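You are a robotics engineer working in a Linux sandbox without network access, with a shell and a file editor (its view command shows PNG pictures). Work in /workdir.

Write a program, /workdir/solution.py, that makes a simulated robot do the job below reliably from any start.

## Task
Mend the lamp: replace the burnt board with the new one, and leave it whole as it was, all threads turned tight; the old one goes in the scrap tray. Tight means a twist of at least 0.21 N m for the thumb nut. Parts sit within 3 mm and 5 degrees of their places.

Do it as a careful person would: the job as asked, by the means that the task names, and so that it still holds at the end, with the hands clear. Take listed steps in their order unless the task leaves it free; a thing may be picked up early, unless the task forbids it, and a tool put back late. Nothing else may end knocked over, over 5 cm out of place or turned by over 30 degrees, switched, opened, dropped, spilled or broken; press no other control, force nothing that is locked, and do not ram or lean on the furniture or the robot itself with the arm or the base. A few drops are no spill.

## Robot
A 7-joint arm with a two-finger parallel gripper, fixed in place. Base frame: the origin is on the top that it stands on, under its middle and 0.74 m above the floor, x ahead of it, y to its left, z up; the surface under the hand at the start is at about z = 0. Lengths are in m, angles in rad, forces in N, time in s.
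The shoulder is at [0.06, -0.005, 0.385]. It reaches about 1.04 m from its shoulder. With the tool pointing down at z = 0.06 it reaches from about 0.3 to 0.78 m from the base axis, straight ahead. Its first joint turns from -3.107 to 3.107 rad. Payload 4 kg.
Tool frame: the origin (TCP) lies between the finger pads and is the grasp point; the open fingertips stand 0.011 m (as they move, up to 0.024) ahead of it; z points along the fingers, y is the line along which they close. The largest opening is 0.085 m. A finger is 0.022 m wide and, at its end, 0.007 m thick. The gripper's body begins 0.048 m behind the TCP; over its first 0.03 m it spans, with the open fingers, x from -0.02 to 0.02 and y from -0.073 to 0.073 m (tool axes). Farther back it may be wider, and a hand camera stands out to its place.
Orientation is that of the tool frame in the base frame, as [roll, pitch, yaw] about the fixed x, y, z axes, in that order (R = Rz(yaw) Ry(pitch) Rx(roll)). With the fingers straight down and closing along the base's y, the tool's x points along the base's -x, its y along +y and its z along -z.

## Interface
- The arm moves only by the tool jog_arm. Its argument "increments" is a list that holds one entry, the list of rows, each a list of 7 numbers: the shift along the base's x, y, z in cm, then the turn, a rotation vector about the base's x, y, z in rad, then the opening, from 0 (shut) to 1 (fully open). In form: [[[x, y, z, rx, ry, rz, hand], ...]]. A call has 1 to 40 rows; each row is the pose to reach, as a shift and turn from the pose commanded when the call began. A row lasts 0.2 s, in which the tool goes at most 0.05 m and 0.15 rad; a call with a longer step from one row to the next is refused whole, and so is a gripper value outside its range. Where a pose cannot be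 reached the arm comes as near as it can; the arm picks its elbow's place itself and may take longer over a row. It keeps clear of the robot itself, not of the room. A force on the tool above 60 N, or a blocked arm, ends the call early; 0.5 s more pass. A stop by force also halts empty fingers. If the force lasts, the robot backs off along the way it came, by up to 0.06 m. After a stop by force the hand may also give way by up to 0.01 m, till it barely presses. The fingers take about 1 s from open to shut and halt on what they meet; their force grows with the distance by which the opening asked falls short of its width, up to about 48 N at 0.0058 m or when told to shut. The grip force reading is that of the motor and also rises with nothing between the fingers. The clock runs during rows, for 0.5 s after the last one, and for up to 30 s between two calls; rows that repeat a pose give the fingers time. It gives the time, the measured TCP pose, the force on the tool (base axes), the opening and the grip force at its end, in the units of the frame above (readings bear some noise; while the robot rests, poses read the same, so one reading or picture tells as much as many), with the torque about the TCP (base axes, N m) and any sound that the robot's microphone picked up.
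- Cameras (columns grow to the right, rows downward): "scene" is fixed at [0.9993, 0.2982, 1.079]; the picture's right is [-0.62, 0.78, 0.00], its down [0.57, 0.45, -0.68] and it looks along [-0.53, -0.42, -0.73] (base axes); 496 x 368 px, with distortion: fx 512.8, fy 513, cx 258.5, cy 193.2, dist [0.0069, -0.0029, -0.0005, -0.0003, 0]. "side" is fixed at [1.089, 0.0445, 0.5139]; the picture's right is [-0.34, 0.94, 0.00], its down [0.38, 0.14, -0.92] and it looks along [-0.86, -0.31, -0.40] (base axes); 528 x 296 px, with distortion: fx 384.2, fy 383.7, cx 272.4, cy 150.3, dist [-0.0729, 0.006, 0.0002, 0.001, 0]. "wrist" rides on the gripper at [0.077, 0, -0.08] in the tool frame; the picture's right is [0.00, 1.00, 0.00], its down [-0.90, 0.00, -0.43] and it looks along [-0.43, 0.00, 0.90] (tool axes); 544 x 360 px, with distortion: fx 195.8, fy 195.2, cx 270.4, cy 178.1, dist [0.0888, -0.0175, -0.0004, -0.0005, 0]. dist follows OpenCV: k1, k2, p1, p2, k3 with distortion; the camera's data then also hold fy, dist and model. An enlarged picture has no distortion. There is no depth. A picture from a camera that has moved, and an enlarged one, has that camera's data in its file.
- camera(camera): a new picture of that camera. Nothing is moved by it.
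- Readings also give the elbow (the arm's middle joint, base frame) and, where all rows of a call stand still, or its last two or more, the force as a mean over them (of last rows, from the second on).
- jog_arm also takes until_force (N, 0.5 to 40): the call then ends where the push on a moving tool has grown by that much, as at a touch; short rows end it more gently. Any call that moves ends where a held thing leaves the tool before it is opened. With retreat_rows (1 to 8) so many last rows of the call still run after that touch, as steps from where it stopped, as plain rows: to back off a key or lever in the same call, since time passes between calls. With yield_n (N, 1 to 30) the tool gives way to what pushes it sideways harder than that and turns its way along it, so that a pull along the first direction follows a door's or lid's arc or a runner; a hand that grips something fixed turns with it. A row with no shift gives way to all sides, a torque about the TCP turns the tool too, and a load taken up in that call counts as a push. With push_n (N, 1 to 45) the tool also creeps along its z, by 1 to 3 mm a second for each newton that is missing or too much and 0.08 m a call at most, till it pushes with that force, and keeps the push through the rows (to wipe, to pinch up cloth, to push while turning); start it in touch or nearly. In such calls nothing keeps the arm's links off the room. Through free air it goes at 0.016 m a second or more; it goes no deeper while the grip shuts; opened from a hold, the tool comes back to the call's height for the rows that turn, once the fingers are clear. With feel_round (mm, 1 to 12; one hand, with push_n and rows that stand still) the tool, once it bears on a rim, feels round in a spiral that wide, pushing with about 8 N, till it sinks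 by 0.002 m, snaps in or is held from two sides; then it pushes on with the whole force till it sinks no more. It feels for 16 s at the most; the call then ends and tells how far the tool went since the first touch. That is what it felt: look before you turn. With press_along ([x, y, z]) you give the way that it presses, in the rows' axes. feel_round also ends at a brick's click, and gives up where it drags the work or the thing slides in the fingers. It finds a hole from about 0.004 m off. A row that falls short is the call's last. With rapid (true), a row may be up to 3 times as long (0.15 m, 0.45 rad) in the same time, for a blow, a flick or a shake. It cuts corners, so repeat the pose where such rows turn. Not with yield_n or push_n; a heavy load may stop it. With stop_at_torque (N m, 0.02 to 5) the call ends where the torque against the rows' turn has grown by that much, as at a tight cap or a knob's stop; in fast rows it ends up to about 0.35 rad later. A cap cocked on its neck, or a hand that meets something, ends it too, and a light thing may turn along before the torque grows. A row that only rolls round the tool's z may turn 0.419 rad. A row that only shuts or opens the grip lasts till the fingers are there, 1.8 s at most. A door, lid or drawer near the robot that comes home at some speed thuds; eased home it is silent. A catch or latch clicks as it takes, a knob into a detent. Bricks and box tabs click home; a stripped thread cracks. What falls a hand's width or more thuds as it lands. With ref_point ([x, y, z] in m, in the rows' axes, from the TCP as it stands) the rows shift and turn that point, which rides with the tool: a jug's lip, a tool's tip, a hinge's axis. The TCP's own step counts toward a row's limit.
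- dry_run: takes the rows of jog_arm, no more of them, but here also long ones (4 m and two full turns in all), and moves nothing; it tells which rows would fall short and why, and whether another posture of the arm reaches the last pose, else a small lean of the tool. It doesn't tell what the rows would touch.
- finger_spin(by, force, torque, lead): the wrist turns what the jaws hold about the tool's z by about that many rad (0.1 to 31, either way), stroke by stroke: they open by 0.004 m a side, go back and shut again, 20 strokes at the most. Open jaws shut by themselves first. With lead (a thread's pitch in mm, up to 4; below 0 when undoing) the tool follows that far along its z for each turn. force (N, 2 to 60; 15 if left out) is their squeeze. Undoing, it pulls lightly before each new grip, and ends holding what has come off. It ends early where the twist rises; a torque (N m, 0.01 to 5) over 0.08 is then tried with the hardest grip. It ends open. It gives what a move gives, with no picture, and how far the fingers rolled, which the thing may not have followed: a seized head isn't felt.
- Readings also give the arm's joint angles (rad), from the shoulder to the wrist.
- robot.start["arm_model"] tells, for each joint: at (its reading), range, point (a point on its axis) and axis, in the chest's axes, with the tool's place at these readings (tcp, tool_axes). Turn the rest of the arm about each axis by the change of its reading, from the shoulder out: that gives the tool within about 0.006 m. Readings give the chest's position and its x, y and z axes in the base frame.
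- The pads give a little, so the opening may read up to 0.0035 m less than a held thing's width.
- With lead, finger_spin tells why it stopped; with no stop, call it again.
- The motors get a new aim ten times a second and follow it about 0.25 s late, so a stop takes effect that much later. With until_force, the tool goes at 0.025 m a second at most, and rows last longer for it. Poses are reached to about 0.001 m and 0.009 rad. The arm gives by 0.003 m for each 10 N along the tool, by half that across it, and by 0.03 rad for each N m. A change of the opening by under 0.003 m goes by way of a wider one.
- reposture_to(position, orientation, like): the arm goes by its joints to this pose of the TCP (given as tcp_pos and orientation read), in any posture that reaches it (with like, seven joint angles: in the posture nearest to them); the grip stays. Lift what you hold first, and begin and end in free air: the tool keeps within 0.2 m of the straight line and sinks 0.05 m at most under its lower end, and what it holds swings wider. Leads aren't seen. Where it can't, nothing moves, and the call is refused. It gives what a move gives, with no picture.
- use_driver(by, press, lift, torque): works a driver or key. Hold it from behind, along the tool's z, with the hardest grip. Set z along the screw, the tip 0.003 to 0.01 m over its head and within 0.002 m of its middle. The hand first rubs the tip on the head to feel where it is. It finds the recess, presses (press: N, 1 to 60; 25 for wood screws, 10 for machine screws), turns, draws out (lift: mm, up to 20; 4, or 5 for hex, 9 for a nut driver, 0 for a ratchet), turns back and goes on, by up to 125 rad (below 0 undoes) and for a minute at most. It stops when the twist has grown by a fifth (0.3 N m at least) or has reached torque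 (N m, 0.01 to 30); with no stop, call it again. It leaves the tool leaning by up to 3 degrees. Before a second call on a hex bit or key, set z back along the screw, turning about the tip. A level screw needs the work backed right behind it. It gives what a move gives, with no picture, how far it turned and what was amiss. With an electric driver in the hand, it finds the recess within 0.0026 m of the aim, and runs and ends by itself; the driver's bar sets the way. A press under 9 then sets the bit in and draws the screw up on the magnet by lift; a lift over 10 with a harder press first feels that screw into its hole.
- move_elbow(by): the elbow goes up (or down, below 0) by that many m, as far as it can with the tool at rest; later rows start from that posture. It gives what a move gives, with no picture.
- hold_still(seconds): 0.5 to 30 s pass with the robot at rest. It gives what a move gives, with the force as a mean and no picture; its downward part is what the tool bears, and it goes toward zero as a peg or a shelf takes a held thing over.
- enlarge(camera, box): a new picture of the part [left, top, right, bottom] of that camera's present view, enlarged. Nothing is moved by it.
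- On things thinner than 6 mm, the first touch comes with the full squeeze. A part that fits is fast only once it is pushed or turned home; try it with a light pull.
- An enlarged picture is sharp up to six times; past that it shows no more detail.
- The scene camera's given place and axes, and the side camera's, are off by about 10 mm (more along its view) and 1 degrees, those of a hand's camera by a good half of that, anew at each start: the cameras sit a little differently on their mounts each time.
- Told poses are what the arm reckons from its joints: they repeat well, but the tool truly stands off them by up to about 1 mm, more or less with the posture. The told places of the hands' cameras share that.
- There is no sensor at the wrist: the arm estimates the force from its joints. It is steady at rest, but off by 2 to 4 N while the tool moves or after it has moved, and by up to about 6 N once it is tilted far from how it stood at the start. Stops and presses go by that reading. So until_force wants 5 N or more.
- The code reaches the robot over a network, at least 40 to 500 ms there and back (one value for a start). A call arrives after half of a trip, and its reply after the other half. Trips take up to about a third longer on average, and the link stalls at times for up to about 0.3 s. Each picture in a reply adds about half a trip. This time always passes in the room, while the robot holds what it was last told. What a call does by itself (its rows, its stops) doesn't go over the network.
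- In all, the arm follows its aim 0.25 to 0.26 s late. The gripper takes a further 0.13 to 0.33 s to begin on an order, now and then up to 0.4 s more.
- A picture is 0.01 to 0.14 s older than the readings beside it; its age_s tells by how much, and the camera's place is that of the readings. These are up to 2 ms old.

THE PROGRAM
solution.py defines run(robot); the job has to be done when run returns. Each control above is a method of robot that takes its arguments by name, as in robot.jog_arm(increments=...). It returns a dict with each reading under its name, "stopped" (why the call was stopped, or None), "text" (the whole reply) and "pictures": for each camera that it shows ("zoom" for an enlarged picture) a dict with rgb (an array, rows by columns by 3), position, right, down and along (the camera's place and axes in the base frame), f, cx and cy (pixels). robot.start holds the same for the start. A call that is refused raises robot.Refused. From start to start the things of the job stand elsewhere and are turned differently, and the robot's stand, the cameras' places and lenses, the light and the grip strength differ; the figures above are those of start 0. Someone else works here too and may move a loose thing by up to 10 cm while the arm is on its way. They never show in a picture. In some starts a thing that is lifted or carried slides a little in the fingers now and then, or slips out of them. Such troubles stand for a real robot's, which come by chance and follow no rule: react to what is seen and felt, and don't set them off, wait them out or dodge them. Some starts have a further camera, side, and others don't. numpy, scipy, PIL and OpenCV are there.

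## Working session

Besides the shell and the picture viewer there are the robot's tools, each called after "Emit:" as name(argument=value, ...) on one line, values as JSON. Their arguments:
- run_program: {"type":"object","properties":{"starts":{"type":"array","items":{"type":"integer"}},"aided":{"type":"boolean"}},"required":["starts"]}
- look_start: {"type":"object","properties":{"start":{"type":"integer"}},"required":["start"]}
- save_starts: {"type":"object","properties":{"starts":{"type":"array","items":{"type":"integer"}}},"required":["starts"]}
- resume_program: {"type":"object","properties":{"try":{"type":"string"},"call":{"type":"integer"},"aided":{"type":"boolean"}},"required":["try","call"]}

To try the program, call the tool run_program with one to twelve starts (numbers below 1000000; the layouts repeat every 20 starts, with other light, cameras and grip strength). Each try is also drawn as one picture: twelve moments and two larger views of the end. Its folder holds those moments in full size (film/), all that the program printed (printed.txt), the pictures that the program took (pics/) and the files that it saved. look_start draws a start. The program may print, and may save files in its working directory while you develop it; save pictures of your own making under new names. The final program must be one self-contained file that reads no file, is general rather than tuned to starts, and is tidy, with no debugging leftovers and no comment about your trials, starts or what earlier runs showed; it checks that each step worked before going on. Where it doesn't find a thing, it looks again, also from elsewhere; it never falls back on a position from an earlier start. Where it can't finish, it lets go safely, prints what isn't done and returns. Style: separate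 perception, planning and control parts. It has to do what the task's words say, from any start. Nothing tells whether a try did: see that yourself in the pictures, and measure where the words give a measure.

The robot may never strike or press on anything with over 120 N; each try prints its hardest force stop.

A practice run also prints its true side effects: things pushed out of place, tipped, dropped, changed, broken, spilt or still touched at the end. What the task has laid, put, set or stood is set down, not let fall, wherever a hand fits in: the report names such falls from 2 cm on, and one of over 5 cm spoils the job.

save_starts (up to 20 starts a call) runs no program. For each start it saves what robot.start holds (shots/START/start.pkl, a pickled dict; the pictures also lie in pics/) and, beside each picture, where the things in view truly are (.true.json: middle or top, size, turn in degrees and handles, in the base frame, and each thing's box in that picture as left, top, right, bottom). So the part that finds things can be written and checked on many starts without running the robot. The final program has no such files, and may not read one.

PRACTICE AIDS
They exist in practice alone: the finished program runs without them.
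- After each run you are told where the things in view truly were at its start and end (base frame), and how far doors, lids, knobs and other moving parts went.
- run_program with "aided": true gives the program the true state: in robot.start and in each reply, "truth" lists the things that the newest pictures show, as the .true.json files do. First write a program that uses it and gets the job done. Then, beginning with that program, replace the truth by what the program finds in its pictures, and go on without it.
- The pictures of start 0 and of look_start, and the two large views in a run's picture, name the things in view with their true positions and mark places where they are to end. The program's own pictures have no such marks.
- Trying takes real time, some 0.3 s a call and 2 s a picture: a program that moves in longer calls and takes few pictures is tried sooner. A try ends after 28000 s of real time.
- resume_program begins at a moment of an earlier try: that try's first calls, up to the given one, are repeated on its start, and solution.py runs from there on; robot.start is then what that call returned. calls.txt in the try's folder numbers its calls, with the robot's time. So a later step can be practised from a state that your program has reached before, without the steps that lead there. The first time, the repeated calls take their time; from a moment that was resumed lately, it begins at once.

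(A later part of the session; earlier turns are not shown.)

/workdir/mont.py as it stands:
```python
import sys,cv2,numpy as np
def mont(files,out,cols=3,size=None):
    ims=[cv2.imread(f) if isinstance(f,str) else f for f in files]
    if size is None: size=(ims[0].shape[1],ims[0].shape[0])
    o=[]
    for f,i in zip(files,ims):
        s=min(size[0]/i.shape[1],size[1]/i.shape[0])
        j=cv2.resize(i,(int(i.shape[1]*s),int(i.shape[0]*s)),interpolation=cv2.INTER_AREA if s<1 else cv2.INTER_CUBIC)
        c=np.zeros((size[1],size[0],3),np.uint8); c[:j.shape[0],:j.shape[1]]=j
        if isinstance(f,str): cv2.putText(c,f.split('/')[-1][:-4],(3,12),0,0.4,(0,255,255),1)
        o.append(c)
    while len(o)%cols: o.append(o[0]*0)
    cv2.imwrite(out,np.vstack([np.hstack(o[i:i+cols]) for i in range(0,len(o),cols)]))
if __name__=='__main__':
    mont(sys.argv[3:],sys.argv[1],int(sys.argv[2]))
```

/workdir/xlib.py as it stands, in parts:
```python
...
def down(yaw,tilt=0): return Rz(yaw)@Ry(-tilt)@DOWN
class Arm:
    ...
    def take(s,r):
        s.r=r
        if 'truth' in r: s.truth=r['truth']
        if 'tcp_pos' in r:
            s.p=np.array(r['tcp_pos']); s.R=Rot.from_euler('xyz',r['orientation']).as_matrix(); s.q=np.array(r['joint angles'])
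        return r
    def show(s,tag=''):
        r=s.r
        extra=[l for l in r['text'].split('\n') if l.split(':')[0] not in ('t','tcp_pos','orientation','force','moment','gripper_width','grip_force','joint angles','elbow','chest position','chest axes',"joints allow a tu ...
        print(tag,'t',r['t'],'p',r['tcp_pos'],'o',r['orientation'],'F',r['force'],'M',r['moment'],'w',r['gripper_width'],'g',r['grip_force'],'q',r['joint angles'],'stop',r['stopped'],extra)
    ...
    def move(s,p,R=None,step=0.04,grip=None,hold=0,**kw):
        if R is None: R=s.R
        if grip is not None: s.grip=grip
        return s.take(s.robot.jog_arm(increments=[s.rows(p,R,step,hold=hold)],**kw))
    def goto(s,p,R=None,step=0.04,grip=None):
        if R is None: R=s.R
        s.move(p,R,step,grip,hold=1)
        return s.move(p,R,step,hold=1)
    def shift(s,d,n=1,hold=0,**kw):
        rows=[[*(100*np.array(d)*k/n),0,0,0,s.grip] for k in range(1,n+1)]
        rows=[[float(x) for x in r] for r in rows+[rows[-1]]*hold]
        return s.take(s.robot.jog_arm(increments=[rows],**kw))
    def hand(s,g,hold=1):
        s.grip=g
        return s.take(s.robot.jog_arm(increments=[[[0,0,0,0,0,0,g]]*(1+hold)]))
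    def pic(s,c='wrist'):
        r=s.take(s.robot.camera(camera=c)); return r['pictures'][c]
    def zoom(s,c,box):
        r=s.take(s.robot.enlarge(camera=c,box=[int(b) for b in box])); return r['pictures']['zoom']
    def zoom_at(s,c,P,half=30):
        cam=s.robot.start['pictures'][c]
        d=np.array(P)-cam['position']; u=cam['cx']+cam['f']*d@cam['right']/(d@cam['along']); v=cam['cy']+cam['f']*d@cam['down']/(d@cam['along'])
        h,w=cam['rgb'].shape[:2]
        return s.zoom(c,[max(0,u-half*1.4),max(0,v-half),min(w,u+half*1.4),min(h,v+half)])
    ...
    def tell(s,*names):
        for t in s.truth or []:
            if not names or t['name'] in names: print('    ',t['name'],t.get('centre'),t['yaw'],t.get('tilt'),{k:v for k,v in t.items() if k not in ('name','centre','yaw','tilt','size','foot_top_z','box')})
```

```bash
cd /workdir; cut -c1-420 runs/007_start0/printed.txt | head -12; python3 mont.py tmp/m.png 3 $(ls runs/007_start0/pics/*.png | grep -v 000_ | head -9); ls runs/007_start0/pics/*.png; tail -40 runs/007_start0/calls.txt | tr '\n' ';'
```

```text
lift t 239.8 p [0.5844, -0.1873, 0.1719] o [3.137, -0.003, 2.951] F [-2.8, 0.7, -1.6] M [0.01, -0.35, -0.07] w 0.0268 g 47.7 q [-0.733, 0.965, -0.761, 1.381, 0.696, 1.075, 2.806] stop None []
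     thumb nut [0.585, -0.187, 0.154] -26.0 1 {}
     thumb nut [0.415, -0.187, 0.113] -180.0 0 {}
low t 246.7 p [0.6605, -0.2694, 0.0349] o [3.14, -0.005, -3.138] F [-0.4, 1.1, 0.2] M [-0.19, -0.06, -0.18] w 0.0268 g 47.9 q [-0.78, 1.592, -1.407, 0.89, 1.48, 1.435, 3.04] stop None []
touch t 249.0 p [0.6606, -0.2695, 0.0274] o [3.14, -0.005, -3.138] F [-0.8, 0.6, 1.9] M [-0.12, -0.08, -0.04] w 0.0268 g 47.8 q [-0.778, 1.6, -1.396, 0.887, 1.48, 1.422, 3.042] stop stopped in row 7: the force on the tool changed by as much as was asked; the commanded pose now lies on the row's line, as far along as the tool got ["stopped in row 7: the force on the tool changed by as much as was asked; the commanded 
     thumb nut [0.66, -0.269, 0.01] -15.0 1 {}
     thumb nut [0.415, -0.187, 0.113] -180.0 0 {}
open t 250.9 p [0.6606, -0.2695, 0.0274] o [3.14, -0.005, -3.138] F [-0.6, 0.6, 1.3] M [-0.09, -0.13, -0.02] w 0.0428 g 0.0 q [-0.778, 1.6, -1.396, 0.887, 1.48, 1.422, 3.042] stop None ['mean force: [-0.59, 0.5, 1.57]']
     thumb nut [0.66, -0.269, 0.01] -15.0 0 {}
     thumb nut [0.415, -0.187, 0.113] -180.0 0 {}
     thumb nut [0.66, -0.269, 0.01] -15.0 0 {}
     thumb nut [0.415, -0.187, 0.113] -180.0 0 {}
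runs/007_start0/pics/029_wrist.png
runs/007_start0/pics/030_zoom.png
runs/007_start0/pics/033_wrist.png
runs/007_start0/pics/036_wrist.png
runs/007_start0/pics/039_wrist.png
runs/007_start0/pics/042_wrist.png
runs/007_start0/pics/045_wrist.png
runs/007_start0/pics/051_wrist.png
runs/007_start0/pics/052_zoom.png
runs/007_start0/pics/055_wrist.png
runs/007_start0/pics/058_wrist.png
runs/007_start0/pics/061_wrist.png
runs/007_start0/pics/063_wrist.png
runs/007_start0/pics/067_wrist.png
runs/007_start0/pics/068_zoom.png
18 186.2 s finger_spin;19 238.5 s finger_spin;20 239.8 s jog_arm;21 240.0 s camera;22 240.3 s enlarge;23 242.6 s jog_arm;24 243.7 s jog_arm;25 243.8 s camera;26 245.6 s jog_arm;27 246.7 s jog_arm;28 246.8 s camera;29 249.0 s jog_arm;30 250.9 s jog_arm;31 251.0 s camera;32 252.8 s jog_arm;33 252.9 s camera;34 255.3 s jog_arm;35 256.3 s jog_arm;36 256.5 s camera;37 258.1 s jog_arm;38 259.1 s jog_arm;39 286.8 s finger_spin;40 287.8 s jog_arm;41 288.0 s camera;42 288.3 s enlarge;43 293.2 s jog_arm;44 294.0 s jog_arm;45 294.2 s camera;46 295.3 s jog_arm;47 296.2 s jog_arm;48 296.4 s camera;49 298.7 s jog_arm;50 300.6 s jog_arm;51 300.7 s camera;52 301.9 s jog_arm;53 302.0 s camera;54 304.3 s jog_arm;55 305.4 s jog_arm;56 305.6 s camera;57 305.8 s enlarge;
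```

View /workdir/runs/007_start0/film.png

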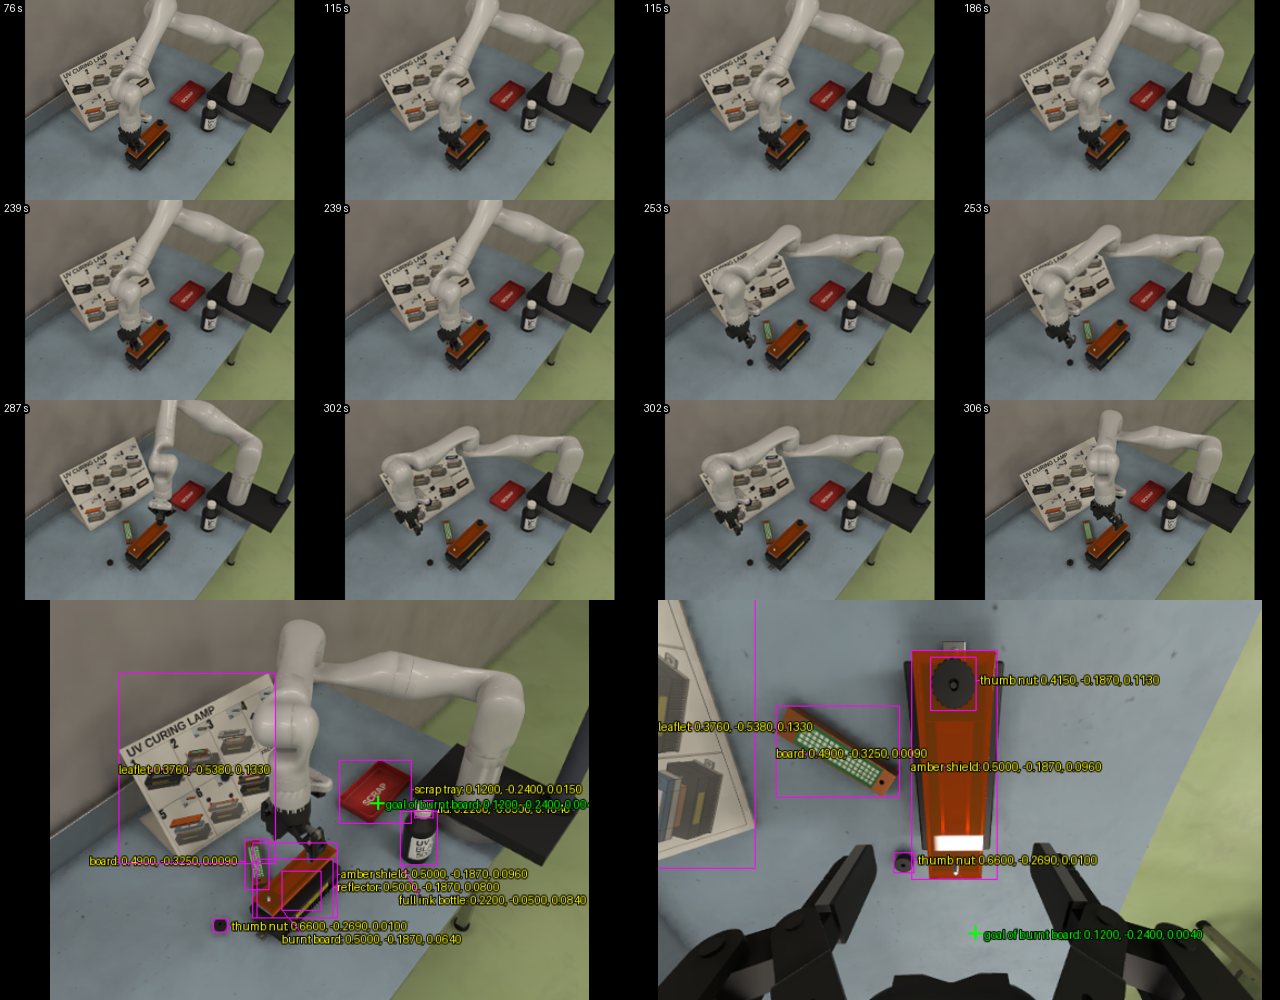

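```bash
cd /workdir; cat >> xlib.py <<'EOF'

class Kin:
    def __init__(s,start):
        m=start['arm_model']; C=np.array(start['chest axes']).T; c=np.array(start['chest position'])
        s.at=np.array(m['at']); s.range=np.array(m['range'])
        s.pt=np.array(m['point'])@C.T+c; s.ax=np.array(m['axis'])@C.T; s.ax/=np.linalg.norm(s.ax,axis=1)[:,None]
        s.tcp=C@np.array(m['tcp'])+c; s.tR=Rot.from_matrix(C@np.array(m['tool_axes']).T).as_matrix()
    def fk(s,q):
        R=np.eye(3); t=np.zeros(3); pts=[]; axs=[]
        Rs=Rot.from_rotvec(s.ax*(np.array(q)-s.at)[:,None]).as_matrix()
        for i in range(7):
            pts.append(R@s.pt[i]+t); axs.append(R@s.ax[i])
            t=t+R@(s.pt[i]-Rs[i]@s.pt[i]); R=R@Rs[i]
        return R@s.tcp+t,R@s.tR,np.array(pts),np.array(axs)
    def ik(s,p,R):
        w=p-0.3095*R[:,2]-s.pt[1]
        az=np.arctan2(w[1],w[0]); 
        q=np.array([az,0.6,0,1.6,0,1.0,0.]); 
        p0,R0,_,_=s.fk(q); x=R0.T@R[:,0]; q[6]=np.arctan2(x[1],x[0])*np.sign(s.ax[6]@s.tR[:,2])
        for it in range(60):
            p0,R0,pts,axs=s.fk(q)
            e=np.r_[p-p0,0.3*Rot.from_matrix(R@R0.T).as_rotvec()]
            if np.linalg.norm(e)<1e-4: return q
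            J=np.vstack([np.cross(axs,p0-pts).T,0.3*axs.T]); J[:,2]=0
            dq=J.T@np.linalg.solve(J@J.T+1e-4*np.eye(6),e)
            q=q+dq*min(1,0.4/np.abs(dq).max())
        return None
EOF
cat > solution.py <<'EOF'
import sys,time; sys.path.insert(0,'/workdir')
from xlib import *
def roll(a,ang,dz=0,step=0.41,**kw):
    n=int(np.ceil(abs(ang)/step)); z=a.R[:,2]
    rows=[[0,0,float(100*dz*k/n),0,0,float(-ang*k/n),a.grip] for k in range(1,n+1)]
    return a.take(a.robot.jog_arm(increments=[rows],**kw))
def run(robot):
    a=Arm(robot); K=Kin(robot.start)
    T=time.time()
    p=np.array([0.5,-0.187,0.33]); R=down(np.pi); q=K.ik(p,R); print(q)
    a.take(robot.reposture_to(position=p.tolist(),orientation=Rot.from_matrix(R).as_euler('xyz').tolist(),like=q.tolist())); a.show('repo')
    a.goto([0.55,-0.15,0.2],down(np.pi-0.35)); a.show(); a.zoom('side',[150,0,400,200]); a.pic()
    a.goto([0.55,-0.15,0.2],down(np.pi/2+0.35)); a.show(); a.zoom('side',[150,0,400,200]); a.pic()
    a.hand(0.55); a.zoom('side',[150,0,400,200])
    print('real',time.time()-T)
    n=np.array([0.585,-0.187,0.113])
    a.goto([n[0],n[1],0.17],down(np.pi)); 
    a.goto([n[0],n[1],0.1295],down(np.pi),step=0.02); a.show('at')
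    roll(a,2.4); a.show('wound'); a.goto([n[0],n[1],0.1295],a.R); a.show('wound')
    for i in range(3):
        a.hand(0,0); a.show('shut')
        if i==0:
            for k in range(8):
                roll(a,-0.02); a.show(' small'); a.tell('thumb nut')
        roll(a,-4.7,0.00075); a.show('turned'); a.tell('thumb nut')
        a.hand(0.45,0); a.show('open')
        roll(a,4.7); a.show('back')
        print('real',time.time()-T)
EOF
```

```text
(no output)
```

Emit:
run_program(starts=[0], aided=true)

```text
start 0: the program ran to its end; ended at 72 s after 38 calls; force stops 0; side effects: none; picture: runs/008_start0/film.png
truly, at the start (base frame, m): board middle [0.49, -0.325, 0.009], turned 53.0 degrees; reflector middle [0.5, -0.187, 0.08], turned -180.0 degrees; lamp window middle [0.5, -0.187, 0.093], turned -180.0 degrees; amber shield middle [0.5, -0.187, 0.096], turned -180.0 degrees; thumb nut middle [0.585, -0.187, 0.113], turned -180.0 degrees; thumb nut middle [0.415, -0.187, 0.113], turned -180.0 degrees; burnt board middle [0.5, -0.187, 0.064], turned -180.0 degrees; scrap top [0.12, -0.24, 0.004], turned -180.0 degrees; lid middle [0.22, -0.05, 0.164], turned 173.0 degrees; full ink bottle middle [0.22, -0.05, 0.084], turned 173.0 degrees
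truly, at the end (base frame, m): board middle [0.49, -0.325, 0.009], turned 53.0 degrees; reflector middle [0.5, -0.187, 0.08], turned -180.0 degrees; lamp window middle [0.5, -0.187, 0.093], turned -180.0 degrees; amber shield middle [0.5, -0.187, 0.096], turned -180.0 degrees; thumb nut middle [0.585, -0.187, 0.115], turned -85.0 degrees; thumb nut middle [0.415, -0.187, 0.113], turned -180.0 degrees; burnt board middle [0.5, -0.187, 0.064], turned -180.0 degrees; scrap top [0.12, -0.24, 0.004], turned -180.0 degrees; lid middle [0.22, -0.05, 0.164], turned 173.0 degrees; full ink bottle middle [0.22, -0.05, 0.084], turned 173.0 degrees; leaflet middle [0.376, -0.538, 0.133], turned 172.0 degrees
 g 47.6 q [-0.792, 1.094, -0.909, 1.412, 0.915, 1.079, 2.175] stop None []
     thumb nut [0.585, -0.187, 0.114] 95.0 0 {}
     thumb nut [0.415, -0.187, 0.113] -180.0 0 {}
open t 44.5 p [0.5852, -0.1865, 0.1307] o [3.136, 0.004, 2.457] F [-1.1, 0.8, -0.1] M [-0.06, -0.2, -0.09] w 0.0388 g 0.1 q [-0.792, 1.093, -0.906, 1.412, 0.913, 1.077, 2.175] stop None ['mean force: [-1.05, 0.84, -0.28]']
back t 49.0 p [0.5857, -0.1862, 0.1308] o [-3.141, 0.002, -2.248] F [1.4, 0.0, 0.1] M [0.04, 0.15, -0.01] w 0.0388 g 0.0 q [0.136, 1.058, 0.941, 1.452, -0.911, 1.101, -1.265] stop None []
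real 58.95926213264465
shut t 50.4 p [0.5855, -0.1865, 0.1304] o [-3.141, 0.002, -2.246] F [2.3, -0.6, 0.3] M [0.04, 0.21, -0.07] w 0.0272 g 47.9 q [0.134, 1.058, 0.937, 1.45, -0.909, 1.101, -1.264] stop None ['mean force: [2.03, -0.28, 0.2]']
turned t 54.8 p [0.5854, -0.1869, 0.1309] o [3.138, 0.004, 2.456] F [-0.6, 0.9, -2.3] M [-0.08, -0.09, 0.0] w 0.0268 g 48.5 q [-0.826, 1.141, -1.009, 1.408, 1.005, 1.141, 2.122] stop None []
     thumb nut [0.585, -0.187, 0.114] 5.0 0 {}
     thumb nut [0.415, -0.187, 0.113] -180.0 0 {}
open t 56.0 p [0.5854, -0.187, 0.1309] o [3.138, 0.004, 2.456] F [-0.6, 0.7, -2.2] M [-0.06, -0.11, 0.03] w 0.0388 g 0.0 q [-0.824, 1.14, -1.007, 1.408, 1.004, 1.141, 2.124] stop None ['mean force: [-0.64, 0.86, -2.26]']
back t 60.4 p [0.5853, -0.1864, 0.1312] o [3.14, -0.002, -2.245] F [-2.2, 1.2, -1.3] M [-0.15, -0.27, -0.03] w 0.0388 g 0.0 q [0.176, 1.107, 1.047, 1.452, -0.997, 1.171, -1.216] stop None []
real 68.49845838546753
shut t 61.9 p [0.5854, -0.1868, 0.1311] o [-3.142, -0.002, -2.243] F [-0.4, 0.1, -0.8] M [-0.09, -0.21, -0.13] w 0.0272 g 48.2 q [0.175, 1.105, 1.044, 1.45, -0.995, 1.168, -1.215] stop None ['mean force: [-1.1, 0.42, -0.77]']
turned t 66.4 p [0.5852, -0.1868, 0.132] o [3.136, 0.002, 2.457] F [-1.7, 1.3, -0.6] M [-0.03, -0.13, -0.1] w 0.0268 g 47.9 q [-0.799, 1.103, -0.93, 1.408, 0.93, 1.094, 2.166] stop None []
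     thumb nut [0.585, -0.187, 0.115] -85.0 0 {}
     thumb nut [0.415, -0.187, 0.113] -180.0 0 {}
open t 67.8 p [0.5853, -0.1868, 0.132] o [3.136, 0.002, 2.459] F [-0.8, 0.8, 0.0] M [0.03, -0.13, -0.07] w 0.0388 g 0.0 q [-0.799, 1.101, -0.929, 1.408, 0.929, 1.094, 2.168] stop None ['mean force: [-1.17, 1.09, -0.33]']
back t 72.3 p [0.5852, -0.1866, 0.1328] o [-3.141, 0.003, -2.244] F [-1.0, -0.8, -1.5] M [0.1, -0.12, -0.04] w 0.0388 g 0.2 q [0.134, 1.052, 0.939, 1.452, -0.906, 1.103, -1.264] stop None []
real 78.01229667663574
```

```bash
cd /workdir; grep -v "0.415" runs/008_start0/printed.txt | head -32 | cut -c1-220; python3 mont.py tmp/m.png 3 $(ls runs/008_start0/pics/*.png | grep -v 000_ | head -9)
```

```text
[-0.4052  0.4633  0.      1.5056 -0.0001  1.1726  0.4048]
repo t 9.2 p [0.4999, -0.1872, 0.3302] o [-3.14, -0.003, -0.003] F [-0.5, 0.4, -1.3] M [-0.12, -0.04, 0.02] w 0.0852 g 0.0 q [-0.424, 0.463, -0.026, 1.508, 0.01, 1.169, 0.393] stop None []
 t 12.1 p [0.5503, -0.1505, 0.2002] o [-3.138, 0.0, -0.346] F [-1.3, 2.1, -2.5] M [-0.17, -0.23, -0.07] w 0.0852 g 0.0 q [-0.257, 0.693, 0.075, 1.564, -0.066, 0.887, 0.01] stop None []
 t 15.9 p [0.5501, -0.1499, 0.2008] o [3.141, -0.002, -1.217] F [-1.0, -0.4, 0.2] M [0.04, -0.19, -0.06] w 0.0852 g 0.1 q [-0.108, 0.702, 0.312, 1.573, -0.253, 0.908, -0.709] stop None []
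real 14.640207529067993
at t 25.0 p [0.5848, -0.1868, 0.1293] o [3.14, 0.002, 0.002] F [-0.2, 1.6, 0.2] M [-0.25, -0.01, -0.02] w 0.0472 g 0.0 q [-0.353, 0.885, -0.014, 1.428, 0.017, 0.831, 0.332] stop None []
wound t 27.6 p [0.5855, -0.187, 0.1302] o [3.141, 0.002, -2.405] F [-2.1, 2.1, -1.5] M [-0.23, -0.22, -0.03] w 0.0472 g 0.0 q [0.113, 1.037, 0.885, 1.45, -0.864, 1.07, -1.45] stop None []
wound t 29.8 p [0.5851, -0.1871, 0.1297] o [3.142, 0.0, -2.4] F [-2.0, 1.3, -0.7] M [-0.14, -0.24, -0.1] w 0.0472 g 0.0 q [0.112, 1.037, 0.881, 1.45, -0.86, 1.068, -1.447] stop None []
shut t 31.4 p [0.585, -0.187, 0.1298] o [3.14, 0.0, -2.407] F [-2.2, 0.9, -0.2] M [-0.11, -0.32, 0.05] w 0.0272 g 48.0 q [0.112, 1.037, 0.883, 1.45, -0.862, 1.07, -1.452] stop None ['mean force: [-2.12, 0.91, -0.36]']
 small t 32.3 p [0.585, -0.187, 0.1298] o [3.14, 0.002, -2.395] F [-1.7, 1.3, -0.3] M [-0.19, -0.2, -0.22] w 0.0272 g 47.8 q [0.11, 1.035, 0.88, 1.45, -0.859, 1.07, -1.442] stop None []
     thumb nut [0.585, -0.187, 0.113] -180.0 0 {}
 small t 33.2 p [0.585, -0.187, 0.1297] o [3.14, 0.0, -2.376] F [-1.4, 1.3, -0.9] M [-0.1, -0.15, -0.28] w 0.0272 g 47.6 q [0.108, 1.035, 0.876, 1.449, -0.855, 1.066, -1.426] stop None []
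     thumb nut [0.585, -0.187, 0.113] -180.0 0 {}
 small t 34.0 p [0.585, -0.187, 0.1297] o [3.142, 0.0, -2.36] F [-1.5, 0.7, -1.0] M [-0.02, -0.2, -0.41] w 0.0268 g 48.0 q [0.108, 1.033, 0.873, 1.45, -0.852, 1.065, -1.41] stop None []
     thumb nut [0.585, -0.187, 0.113] -180.0 0 {}
 small t 34.9 p [0.5849, -0.1871, 0.1297] o [-3.141, 0.0, -2.34] F [-1.1, 0.4, -1.0] M [-0.06, -0.19, -0.45] w 0.0268 g 47.8 q [0.106, 1.031, 0.869, 1.45, -0.848, 1.061, -1.395] stop None []
     thumb nut [0.585, -0.187, 0.113] -179.0 0 {}
 small t 35.8 p [0.5849, -0.1871, 0.1297] o [3.141, 0.0, -2.314] F [-1.4, 0.6, -1.6] M [-0.09, -0.29, -0.46] w 0.0268 g 48.0 q [0.103, 1.028, 0.864, 1.45, -0.845, 1.058, -1.372] stop None []
     thumb nut [0.585, -0.187, 0.113] -178.0 0 {}
 small t 36.7 p [0.5849, -0.1871, 0.1297] o [-3.141, 0.0, -2.299] F [-0.8, 0.9, -1.8] M [-0.16, -0.17, -0.46] w 0.0268 g 47.6 q [0.103, 1.026, 0.86, 1.45, -0.841, 1.056, -1.358] stop None []
     thumb nut [0.585, -0.187, 0.113] -177.0 0 {}
 small t 37.5 p [0.5849, -0.1871, 0.1298] o [-3.142, 0.0, -2.279] F [-1.7, 0.6, -2.0] M [-0.11, -0.22, -0.34] w 0.0268 g 47.7 q [0.101, 1.026, 0.855, 1.45, -0.838, 1.054, -1.34] stop None []
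     thumb nut [0.585, -0.187, 0.113] -176.0 0 {}
 small t 38.6 p [0.5849, -0.1871, 0.1298] o [-3.141, 0.0, -2.255] F [-2.0, 0.7, -1.6] M [-0.04, -0.27, -0.47] w 0.0268 g 47.8 q [0.098, 1.025, 0.85, 1.45, -0.833, 1.051, -1.319] stop None []
     thumb nut [0.585, -0.187, 0.113] -175.0 0 {}
turned t 43.1 p [0.5852, -0.1865, 0.1306] o [3.136, 0.003, 2.459] F [-1.2, 1.4, -0.2] M [-0.02, -0.15, -0.07] w 0.0268 g 47.6 q [-0.792, 1.094, -0.909, 1.412, 0.915, 1.079, 2.175] stop None []
     thumb nut [0.585, -0.187, 0.114] 95.0 0 {}
open t 44.5 p [0.5852, -0.1865, 0.1307] o [3.136, 0.004, 2.457] F [-1.1, 0.8, -0.1] M [-0.06, -0.2, -0.09] w 0.0388 g 0.1 q [-0.792, 1.093, -0.906, 1.412, 0.913, 1.077, 2.175] stop None ['mean force: [-1.05, 0.84, -0.28]
back t 49.0 p [0.5857, -0.1862, 0.1308] o [-3.141, 0.002, -2.248] F [1.4, 0.0, 0.1] M [0.04, 0.15, -0.01] w 0.0388 g 0.0 q [0.136, 1.058, 0.941, 1.452, -0.911, 1.101, -1.265] stop None []
real 58.95926213264465
shut t 50.4 p [0.5855, -0.1865, 0.1304] o [-3.141, 0.002, -2.246] F [2.3, -0.6, 0.3] M [0.04, 0.21, -0.07] w 0.0272 g 47.9 q [0.134, 1.058, 0.937, 1.45, -0.909, 1.101, -1.264] stop None ['mean force: [2.03, -0.28, 0.2]']
turned t 54.8 p [0.5854, -0.1869, 0.1309] o [3.138, 0.004, 2.456] F [-0.6, 0.9, -2.3] M [-0.08, -0.09, 0.0] w 0.0268 g 48.5 q [-0.826, 1.141, -1.009, 1.408, 1.005, 1.141, 2.122] stop None []
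```

View /workdir/tmp/m.png

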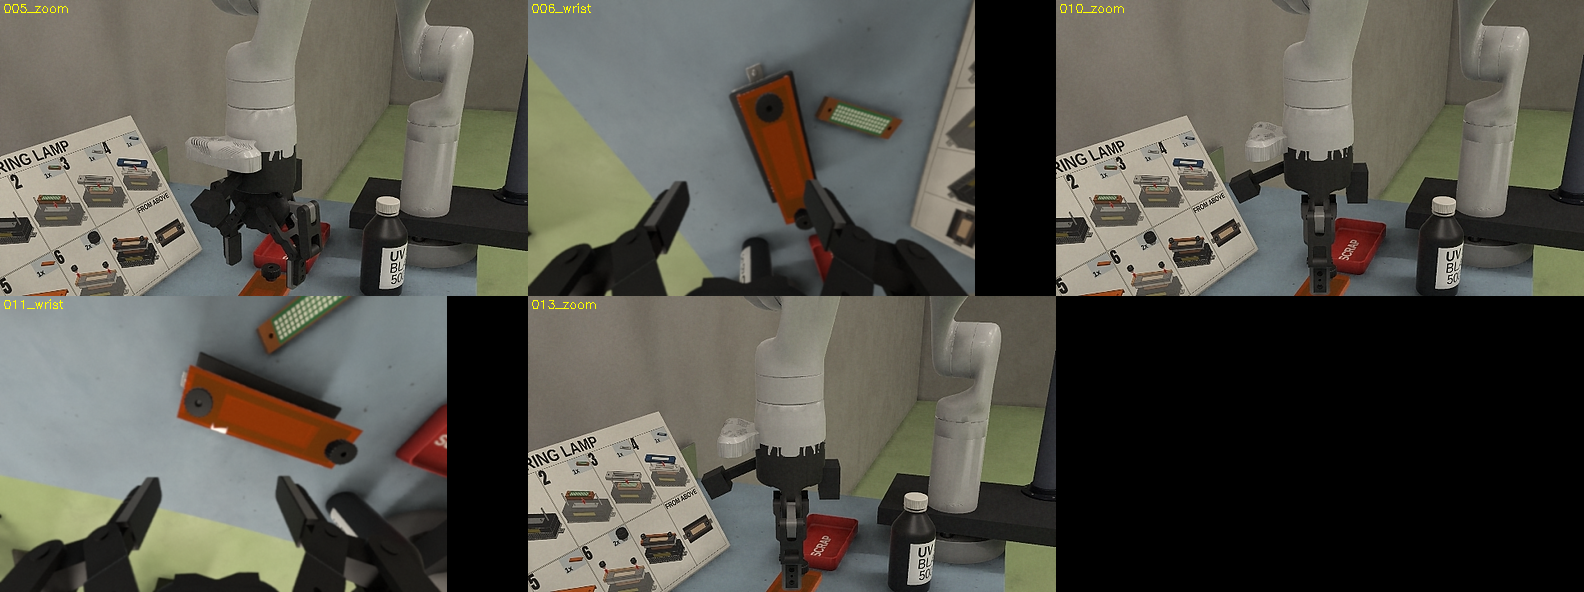

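```bash
cd /workdir
cat >> xlib.py <<'EOF'

def roll(a,ang,dz=0,step=0.41,**kw):
    n=int(np.ceil(abs(ang)/step))
    rows=[[0,0,float(100*dz*k/n),0,0,float(-ang*k/n),a.grip] for k in range(1,n+1)]
    return a.take(a.robot.jog_arm(increments=[rows],**kw))
def repo(a,K,p,R):
    p=np.array(p); q=K.ik(p,R)
    a.take(a.robot.reposture_to(position=p.tolist(),orientation=Rot.from_matrix(R).as_euler('xyz').tolist(),like=q.tolist()))
EOF
cat > solution.py <<'EOF'
import sys,time; sys.path.insert(0,'/workdir')
from xlib import *
PI=np.pi
def run(robot):
    a=Arm(robot); K=Kin(robot.start)
    repo(a,K,[0.5,-0.187,0.33],down(PI))
    for p,y in [([0.5,-0.187,0.33],PI),([0.5,-0.187,0.2],PI),([0.5,-0.187,0.18],PI/2),([0.5,-0.187,0.18],PI),([0.5,-0.187,0.18],1.5*PI)]:
        a.goto(p,down(y)); a.pic()
    a.goto([0.5,-0.187,0.2],down(PI))
    for n,park in [([0.585,-0.187],[0.66,-0.08]),([0.415,-0.187],[0.35,-0.08])]:
        a.goto([n[0],n[1],0.17],down(PI),grip=0.5); 
        a.goto([n[0],n[1],0.1295],down(PI),step=0.02); a.show('at')
        roll(a,1.9); turned=0
        for i in range(14):
            a.hand(0,0)
            roll(a,-3.8,0.0006,rapid=(i%2==1)); a.show('turned %d'%i); turned+=3.8
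            if turned>33:
                z=a.p[2]; a.shift([0,0,0.008],3,until_force=6); a.show(' pull'); a.tell('thumb nut')
                if not a.r['stopped']: break
                a.move([*a.p[:2],z])
            a.hand(0.43,0)
            roll(a,3.8,step=0.41 if i<2 else 0.44,rapid=(i>=2)); a.show('back')
        a.shift([0,0,0.03],2); a.pic(); a.zoom_at('side',[*n,0.11],22)
        a.goto([*park,0.17],down(PI)); a.pic()
        a.goto([*park,0.033],down(PI)); 
        a.shift([0,0,-0.012],4,until_force=5); a.show('touch')
        a.hand(0.5,0); a.pic()
        a.shift([0,0,0.06],2); a.pic()
        a.shift([0,0,0.09],3); a.pic(); a.tell('thumb nut')
    for name,z,z0,park,yaw,op in [('amber shield',0.111,0.089,[0.5,-0.065],PI,0.88),('lamp window',0.111,0.087,[0.30,-0.27],PI/2,0.76),('reflector',0.097,0.073,[0.67,-0.27],PI/2,0.76),('burnt board',0.082,0.055-0.004,[0.14,-0.25],PI,0.62)]:
        a.goto([0.5,-0.187,0.2],down(PI),grip=op); a.pic(); a.zoom('side',[200,175,320,275])
        a.goto([0.5,-0.187,z],down(PI)); a.pic()
        a.hand(0,0); a.show('grip '+name); a.pic()
        a.shift([0,0,0.135-z0],6,until_force=15); a.show('lifted'); a.pic(); a.zoom('side',[200,160,320,260]); a.tell(name)
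        a.goto([*park,0.2],down(yaw)); a.pic()
        a.goto([*park,z-z0+0.008],down(yaw)); a.show('low')
        a.shift([0,0,-0.014],4,until_force=5); a.show('touch')
        a.hand(op,0); a.pic()
        a.shift([0,0,0.08],2); a.pic()
        a.shift([0,0,0.09],3); a.pic(); a.tell(name)
    a.goto([0.5,-0.187,0.2],down(PI),grip=1); a.pic(); a.zoom('side',[200,175,320,275]); a.pic('scene'); a.pic('side')
    a.goto([0.5,-0.187,0.14],down(PI)); a.pic(); a.zoom('wrist',[200,0,340,120]);a.zoom('wrist',[200,110,340,230]); a.zoom_at('side',[0.585,-0.187,0.09],18)
EOF
```

```text
(no output)
```

Emit:
run_program(starts=[0], aided=true)

```text
start 0: the program ran to its end; ended at 396 s after 248 calls; force stops 0; side effects: none; picture: runs/009_start0/film.png
truly, at the start (base frame, m): board middle [0.49, -0.325, 0.009], turned 53.0 degrees; reflector middle [0.5, -0.187, 0.08], turned -180.0 degrees; lamp window middle [0.5, -0.187, 0.093], turned -180.0 degrees; amber shield middle [0.5, -0.187, 0.096], turned -180.0 degrees; thumb nut middle [0.585, -0.187, 0.113], turned -180.0 degrees; thumb nut middle [0.415, -0.187, 0.113], turned -180.0 degrees; burnt board middle [0.5, -0.187, 0.064], turned -180.0 degrees; scrap top [0.12, -0.24, 0.004], turned -180.0 degrees; lid middle [0.22, -0.05, 0.164], turned 173.0 degrees; full ink bottle middle [0.22, -0.05, 0.084], turned 173.0 degrees
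truly, at the end (base frame, m): board middle [0.491, -0.329, 0.009], turned 49.0 degrees; reflector middle [0.671, -0.269, 0.007], turned 90.0 degrees; lamp window middle [0.47, -0.279, 0.017], turned -166.0 degrees; amber shield middle [0.5, -0.065, 0.007], turned 180.0 degrees; thumb nut middle [0.66, -0.08, 0.01], turned 84.0 degrees; thumb nut middle [0.35, -0.08, 0.01], turned 76.0 degrees; burnt board middle [0.141, -0.25, 0.013], turned -180.0 degrees; scrap top [0.12, -0.24, 0.004], turned -180.0 degrees; lid middle [0.22, -0.05, 0.164], turned 173.0 degrees; full ink bottle middle [0.22, -0.05, 0.084], turned 173.0 degrees; leaflet middle [0.376, -0.538, 0.133], turned 172.0 degrees; scrap tray middle [0.12, -0.24, 0.015], turned -180.0 degrees
now lies on the row's line, as far along as the tool got"]
     lamp window [0.47, -0.279, 0.017] -166.0 159 {}
grip reflector t 341.5 p [0.5006, -0.187, 0.0972] o [-3.138, 0.0, 0.002] F [0.4, 1.3, 0.0] M [-0.17, 0.06, -0.16] w 0.048 g 47.2 q [-0.733, 0.908, -0.525, 1.731, 0.667, 0.689, -0.155] stop None ['mean force: [0.45, 1.04, 0.04]']
lifted t 344.9 p [0.5007, -0.1869, 0.1592] o [-3.14, 0.0, 0.0] F [-2.1, 0.9, -4.2] M [-0.14, -0.31, 0.01] w 0.048 g 46.8 q [-0.773, 0.801, -0.595, 1.705, 0.579, 0.82, -0.086] stop None []
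     reflector [0.5, -0.187, 0.142] 180.0 0 {}
low t 353.1 p [0.6711, -0.2697, 0.0319] o [3.14, -0.002, -1.573] F [-1.3, 0.8, -1.7] M [-0.07, -0.2, -0.16] w 0.048 g 46.4 q [-0.487, 1.285, -0.202, 0.852, 0.23, 1.023, -1.264] stop None []
touch t 354.7 p [0.6715, -0.27, 0.0242] o [3.14, -0.002, -1.573] F [-2.6, 1.6, -2.5] M [-0.32, -0.39, -0.05] w 0.048 g 47.7 q [-0.485, 1.299, -0.197, 0.848, 0.229, 1.012, -1.264] stop stopped in row 4: the force on the tool changed by as much as was asked; the commanded pose now lies on the row's line, as far along as the tool got ["stopped in row 4: the force on the tool changed by as much as was asked; the commanded pose now lies on the row's line, as far along as the tool got"]
     reflector [0.671, -0.269, 0.007] 90.0 0 {}
grip burnt board t 368.9 p [0.4993, -0.1869, 0.0822] o [3.14, 0.005, -0.002] F [-1.7, 0.3, -0.5] M [-0.06, -0.16, -0.05] w 0.036 g 48.1 q [-0.7, 0.925, -0.475, 1.737, 0.654, 0.649, -0.152] stop None ['mean force: [-1.43, 0.11, 0.63]']
lifted t 373.2 p [0.5001, -0.1866, 0.1656] o [3.14, 0.003, -0.004] F [0.0, 1.3, -2.8] M [-0.15, -0.08, -0.06] w 0.036 g 48.5 q [-0.768, 0.785, -0.588, 1.7, 0.562, 0.834, -0.079] stop None []
     burnt board [0.5, -0.187, 0.147] 180.0 0 {}
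low t 381.0 p [0.1402, -0.2502, 0.0396] o [3.138, -0.002, 0.004] F [-1.7, 0.1, -2.7] M [0.04, -0.12, 0.01] w 0.036 g 47.8 q [-1.031, 0.883, 0.312, 2.471, 0.908, -0.305, 0.354] stop None []
touch t 382.2 p [0.1406, -0.2503, 0.0384] o [3.138, -0.004, 0.004] F [-1.0, -0.3, -1.5] M [0.1, -0.17, -0.14] w 0.036 g 47.7 q [-1.033, 0.887, 0.312, 2.47, 0.908, -0.309, 0.354] stop stopped in row 2: the force on the tool changed by as much as was asked; the commanded pose now lies on the row's line, as far along as the tool got ["stopped in row 2: the force on the tool changed by as much as was asked; the commanded pose now lies on the row's line, as far along as the tool got"]
     burnt board [0.141, -0.25, 0.013] -180.0 0 {}
```

```bash
cd /workdir; cut -c1-260 runs/009_start0/printed.txt | sed 's/; the commanded.*//; s/ q \[[^]]*\]//' | sed -n '1,9p;17,36p'; echo ...;  cut -c1-300 runs/009_start0/printed.txt | sed 's/; the commanded.*//; s/ q \[[^]]*\]//' | grep -A11 'grip amber'
```

```text
at t 39.3 p [0.5851, -0.1873, 0.1298] o [-3.141, 0.002, 0.0] F [-1.9, 1.1, -1.4] M [-0.25, -0.31, -0.06] w 0.0428 g 0.1 stop None []
turned 0 t 46.7 p [0.5851, -0.1866, 0.1305] o [-3.14, -0.002, 1.902] F [-2.2, 2.0, -1.7] M [-0.01, -0.23, -0.17] w 0.0268 g 48.1 stop None []
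back t 51.6 p [0.5853, -0.1875, 0.1308] o [-3.135, -0.002, -1.907] F [-0.4, 2.7, -0.5] M [-0.36, 0.0, -0.03] w 0.0368 g 0.0 stop None []
turned 1 t 56.7 p [0.585, -0.1865, 0.1311] o [-3.139, 0.001, 1.899] F [-1.7, 4.6, 0.0] M [-0.23, -0.31, -0.06] w 0.0276 g 47.5 stop None []
back t 61.6 p [0.5863, -0.1869, 0.1323] o [-3.135, -0.002, -1.908] F [-1.3, 0.9, 0.6] M [-0.11, -0.25, -0.12] w 0.0368 g 0.1 stop None []
turned 2 t 66.8 p [0.5849, -0.1867, 0.1316] o [-3.139, 0.003, 1.897] F [-2.4, 1.7, 0.7] M [-0.11, -0.32, 0.01] w 0.0276 g 48.2 stop None []
back t 72.2 p [0.5855, -0.1875, 0.1315] o [-3.136, -0.002, -1.904] F [-1.0, -0.4, -1.3] M [-0.02, -0.11, -0.08] w 0.0364 g 0.0 stop None []
turned 3 t 77.3 p [0.5851, -0.1866, 0.1322] o [-3.14, -0.002, 1.899] F [-4.3, 5.0, -0.2] M [-0.41, -0.41, -0.03] w 0.0276 g 48.2 stop None []
back t 82.3 p [0.5861, -0.1869, 0.1324] o [-3.133, -0.002, -1.909] F [-1.8, 0.9, -0.5] M [-0.04, -0.31, -0.02] w 0.036 g 0.1 stop None []
back t 123.0 p [0.5857, -0.1867, 0.1353] o [-3.133, -0.002, -1.909] F [-0.2, 1.2, -0.7] M [-0.06, 0.05, 0.06] w 0.0368 g 0.0 stop None []
turned 8 t 128.2 p [0.5854, -0.1871, 0.1358] o [-3.136, 0.005, 1.897] F [-3.2, 1.5, 0.1] M [-0.16, -0.52, 0.08] w 0.0272 g 47.9 stop None []
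 pull t 129.4 p [0.5854, -0.1871, 0.1358] o [-3.138, 0.004, 1.893] F [-2.1, 0.6, -0.1] M [-0.05, -0.38, -0.06] w 0.0272 g 47.2 stop stopped in row 3: the force on the tool changed by as much as was asked; the
     thumb nut [0.585, -0.187, 0.118] -25.0 0 {}
     thumb nut [0.415, -0.187, 0.113] -180.0 0 {}
back t 135.2 p [0.5854, -0.1871, 0.1355] o [-3.133, 0.002, -1.911] F [-0.6, -0.2, -0.9] M [0.03, -0.04, 0.02] w 0.0368 g 0.0 stop None []
turned 9 t 140.5 p [0.5853, -0.1868, 0.1366] o [-3.136, -0.005, 1.897] F [-1.9, 3.5, -0.7] M [0.0, -0.23, -0.06] w 0.0276 g 47.9 stop None []
 pull t 141.8 p [0.5852, -0.1874, 0.1444] o [-3.136, -0.002, 1.895] F [-1.2, 0.4, -0.2] M [-0.09, -0.27, 0.01] w 0.0276 g 47.3 stop None []
     thumb nut [0.585, -0.188, 0.127] -168.0 1 {}
     thumb nut [0.415, -0.187, 0.113] -180.0 0 {}
touch t 152.9 p [0.6603, -0.0797, 0.0272] o [-3.136, 0.003, 0.005] F [-1.8, 0.9, -0.3] M [-0.08, -0.14, -0.1] w 0.0276 g 47.9 stop stopped in row 4: the force on the tool changed by as much as was asked; t
     thumb nut [0.66, -0.08, 0.01] 84.0 0 {}
     thumb nut [0.415, -0.187, 0.113] -180.0 0 {}
at t 163.3 p [0.4146, -0.1882, 0.1304] o [-3.14, -0.002, -0.005] F [-1.8, -0.5, -0.3] M [0.09, -0.23, -0.05] w 0.042 g 0.1 stop None []
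turned 0 t 170.4 p [0.4149, -0.1861, 0.1308] o [3.138, 0.002, 1.904] F [-0.8, 3.7, 0.5] M [0.19, -0.02, -0.03] w 0.0268 g 47.5 stop None []
back t 176.0 p [0.4151, -0.1875, 0.1305] o [-3.142, -0.002, -1.906] F [-0.7, 1.2, -1.1] M [-0.19, -0.06, -0.08] w 0.0368 g 0.1 stop None []
turned 1 t 180.8 p [0.4148, -0.1863, 0.1312] o [-3.14, 0.003, 1.904] F [-0.2, 5.9, -1.5] M [-0.04, 0.08, -0.1] w 0.0276 g 48.2 stop None []
back t 186.8 p [0.4148, -0.1871, 0.1313] o [-3.14, 0.002, -1.902] F [-1.8, 0.1, 0.5] M [-0.11, -0.34, -0.13] w 0.036 g 0.1 stop None []
turned 2 t 191.8 p [0.415, -0.1866, 0.1318] o [-3.142, 0.003, 1.905] F [-1.2, 4.3, -2.0] M [0.05, -0.03, -0.05] w 0.0276 g 47.8 stop None []
back t 197.3 p [0.4149, -0.187, 0.1316] o [-3.138, 0.002, -1.906] F [-0.6, -0.5, -1.3] M [-0.02, -0.03, -0.09] w 0.0364 g 0.0 stop None []
...
grip amber shield t 289.8 p [0.5, -0.1874, 0.1107] o [-3.138, 0.005, 0.0] F [-0.2, 0.4, -0.4] M [0.0, -0.12, 0.04] w 0.058 g 46.6 stop None ['mean force: [-0.21, 0.87, -0.7]']
lifted t 292.6 p [0.5003, -0.1875, 0.1576] o [-3.138, 0.004, 0.0] F [0.8, -0.1, -0.3] M [0.04, 0.18, -0.08] w 0.058 g 46.4 stop None []
     amber shield [0.5, -0.187, 0.142] -180.0 0 {}
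low t 299.2 p [0.5, -0.0647, 0.0298] o [-3.14, 0.004, -0.005] F [-1.0, 0.4, -0.9] M [0.04, -0.02, -0.06] w 0.058 g 46.8 stop None []
touch t 300.8 p [0.5006, -0.0646, 0.0217] o [-3.14, 0.002, -0.005] F [-0.5, 1.3, 3.0] M [-0.21, 0.36, -0.01] w 0.058 g 47.1 stop stopped in row 4: the force on the tool changed by as much as was asked
     amber shield [0.5, -0.065, 0.007] 180.0 0 {}
grip lamp window t 313.9 p [0.4996, -0.187, 0.1117] o [3.136, 0.0, -0.004] F [-0.7, 1.6, 6.0] M [-0.15, 0.54, 0.0] w 0.048 g 47.1 stop None ['mean force: [0.38, 1.2, 0.16]']
lifted t 316.9 p [0.5002, -0.1869, 0.1602] o [3.136, 0.0, -0.004] F [-0.5, 0.1, -3.1] M [0.07, -0.01, -0.03] w 0.048 g 46.3 stop None []
     lamp window [0.501, -0.187, 0.141] -180.0 0 {}
low t 325.0 p [0.2998, -0.2698, 0.0323] o [3.142, 0.0, -1.569] F [-1.4, 0.6, 1.2] M [-0.1, -0.28, -0.05] w 0.0 g 29.1 stop None []
touch t 326.5 p [0.2999, -0.2702, 0.024] o [3.142, 0.0, -1.569] F [-2.4, 0.4, 2.0] M [-0.03, -0.28, -0.05] w 0.0 g 29.1 stop stopped in row 4: the force on the tool changed by as much as was asked
     lamp window [0.47, -0.279, 0.017] -166.0 159 {}
```

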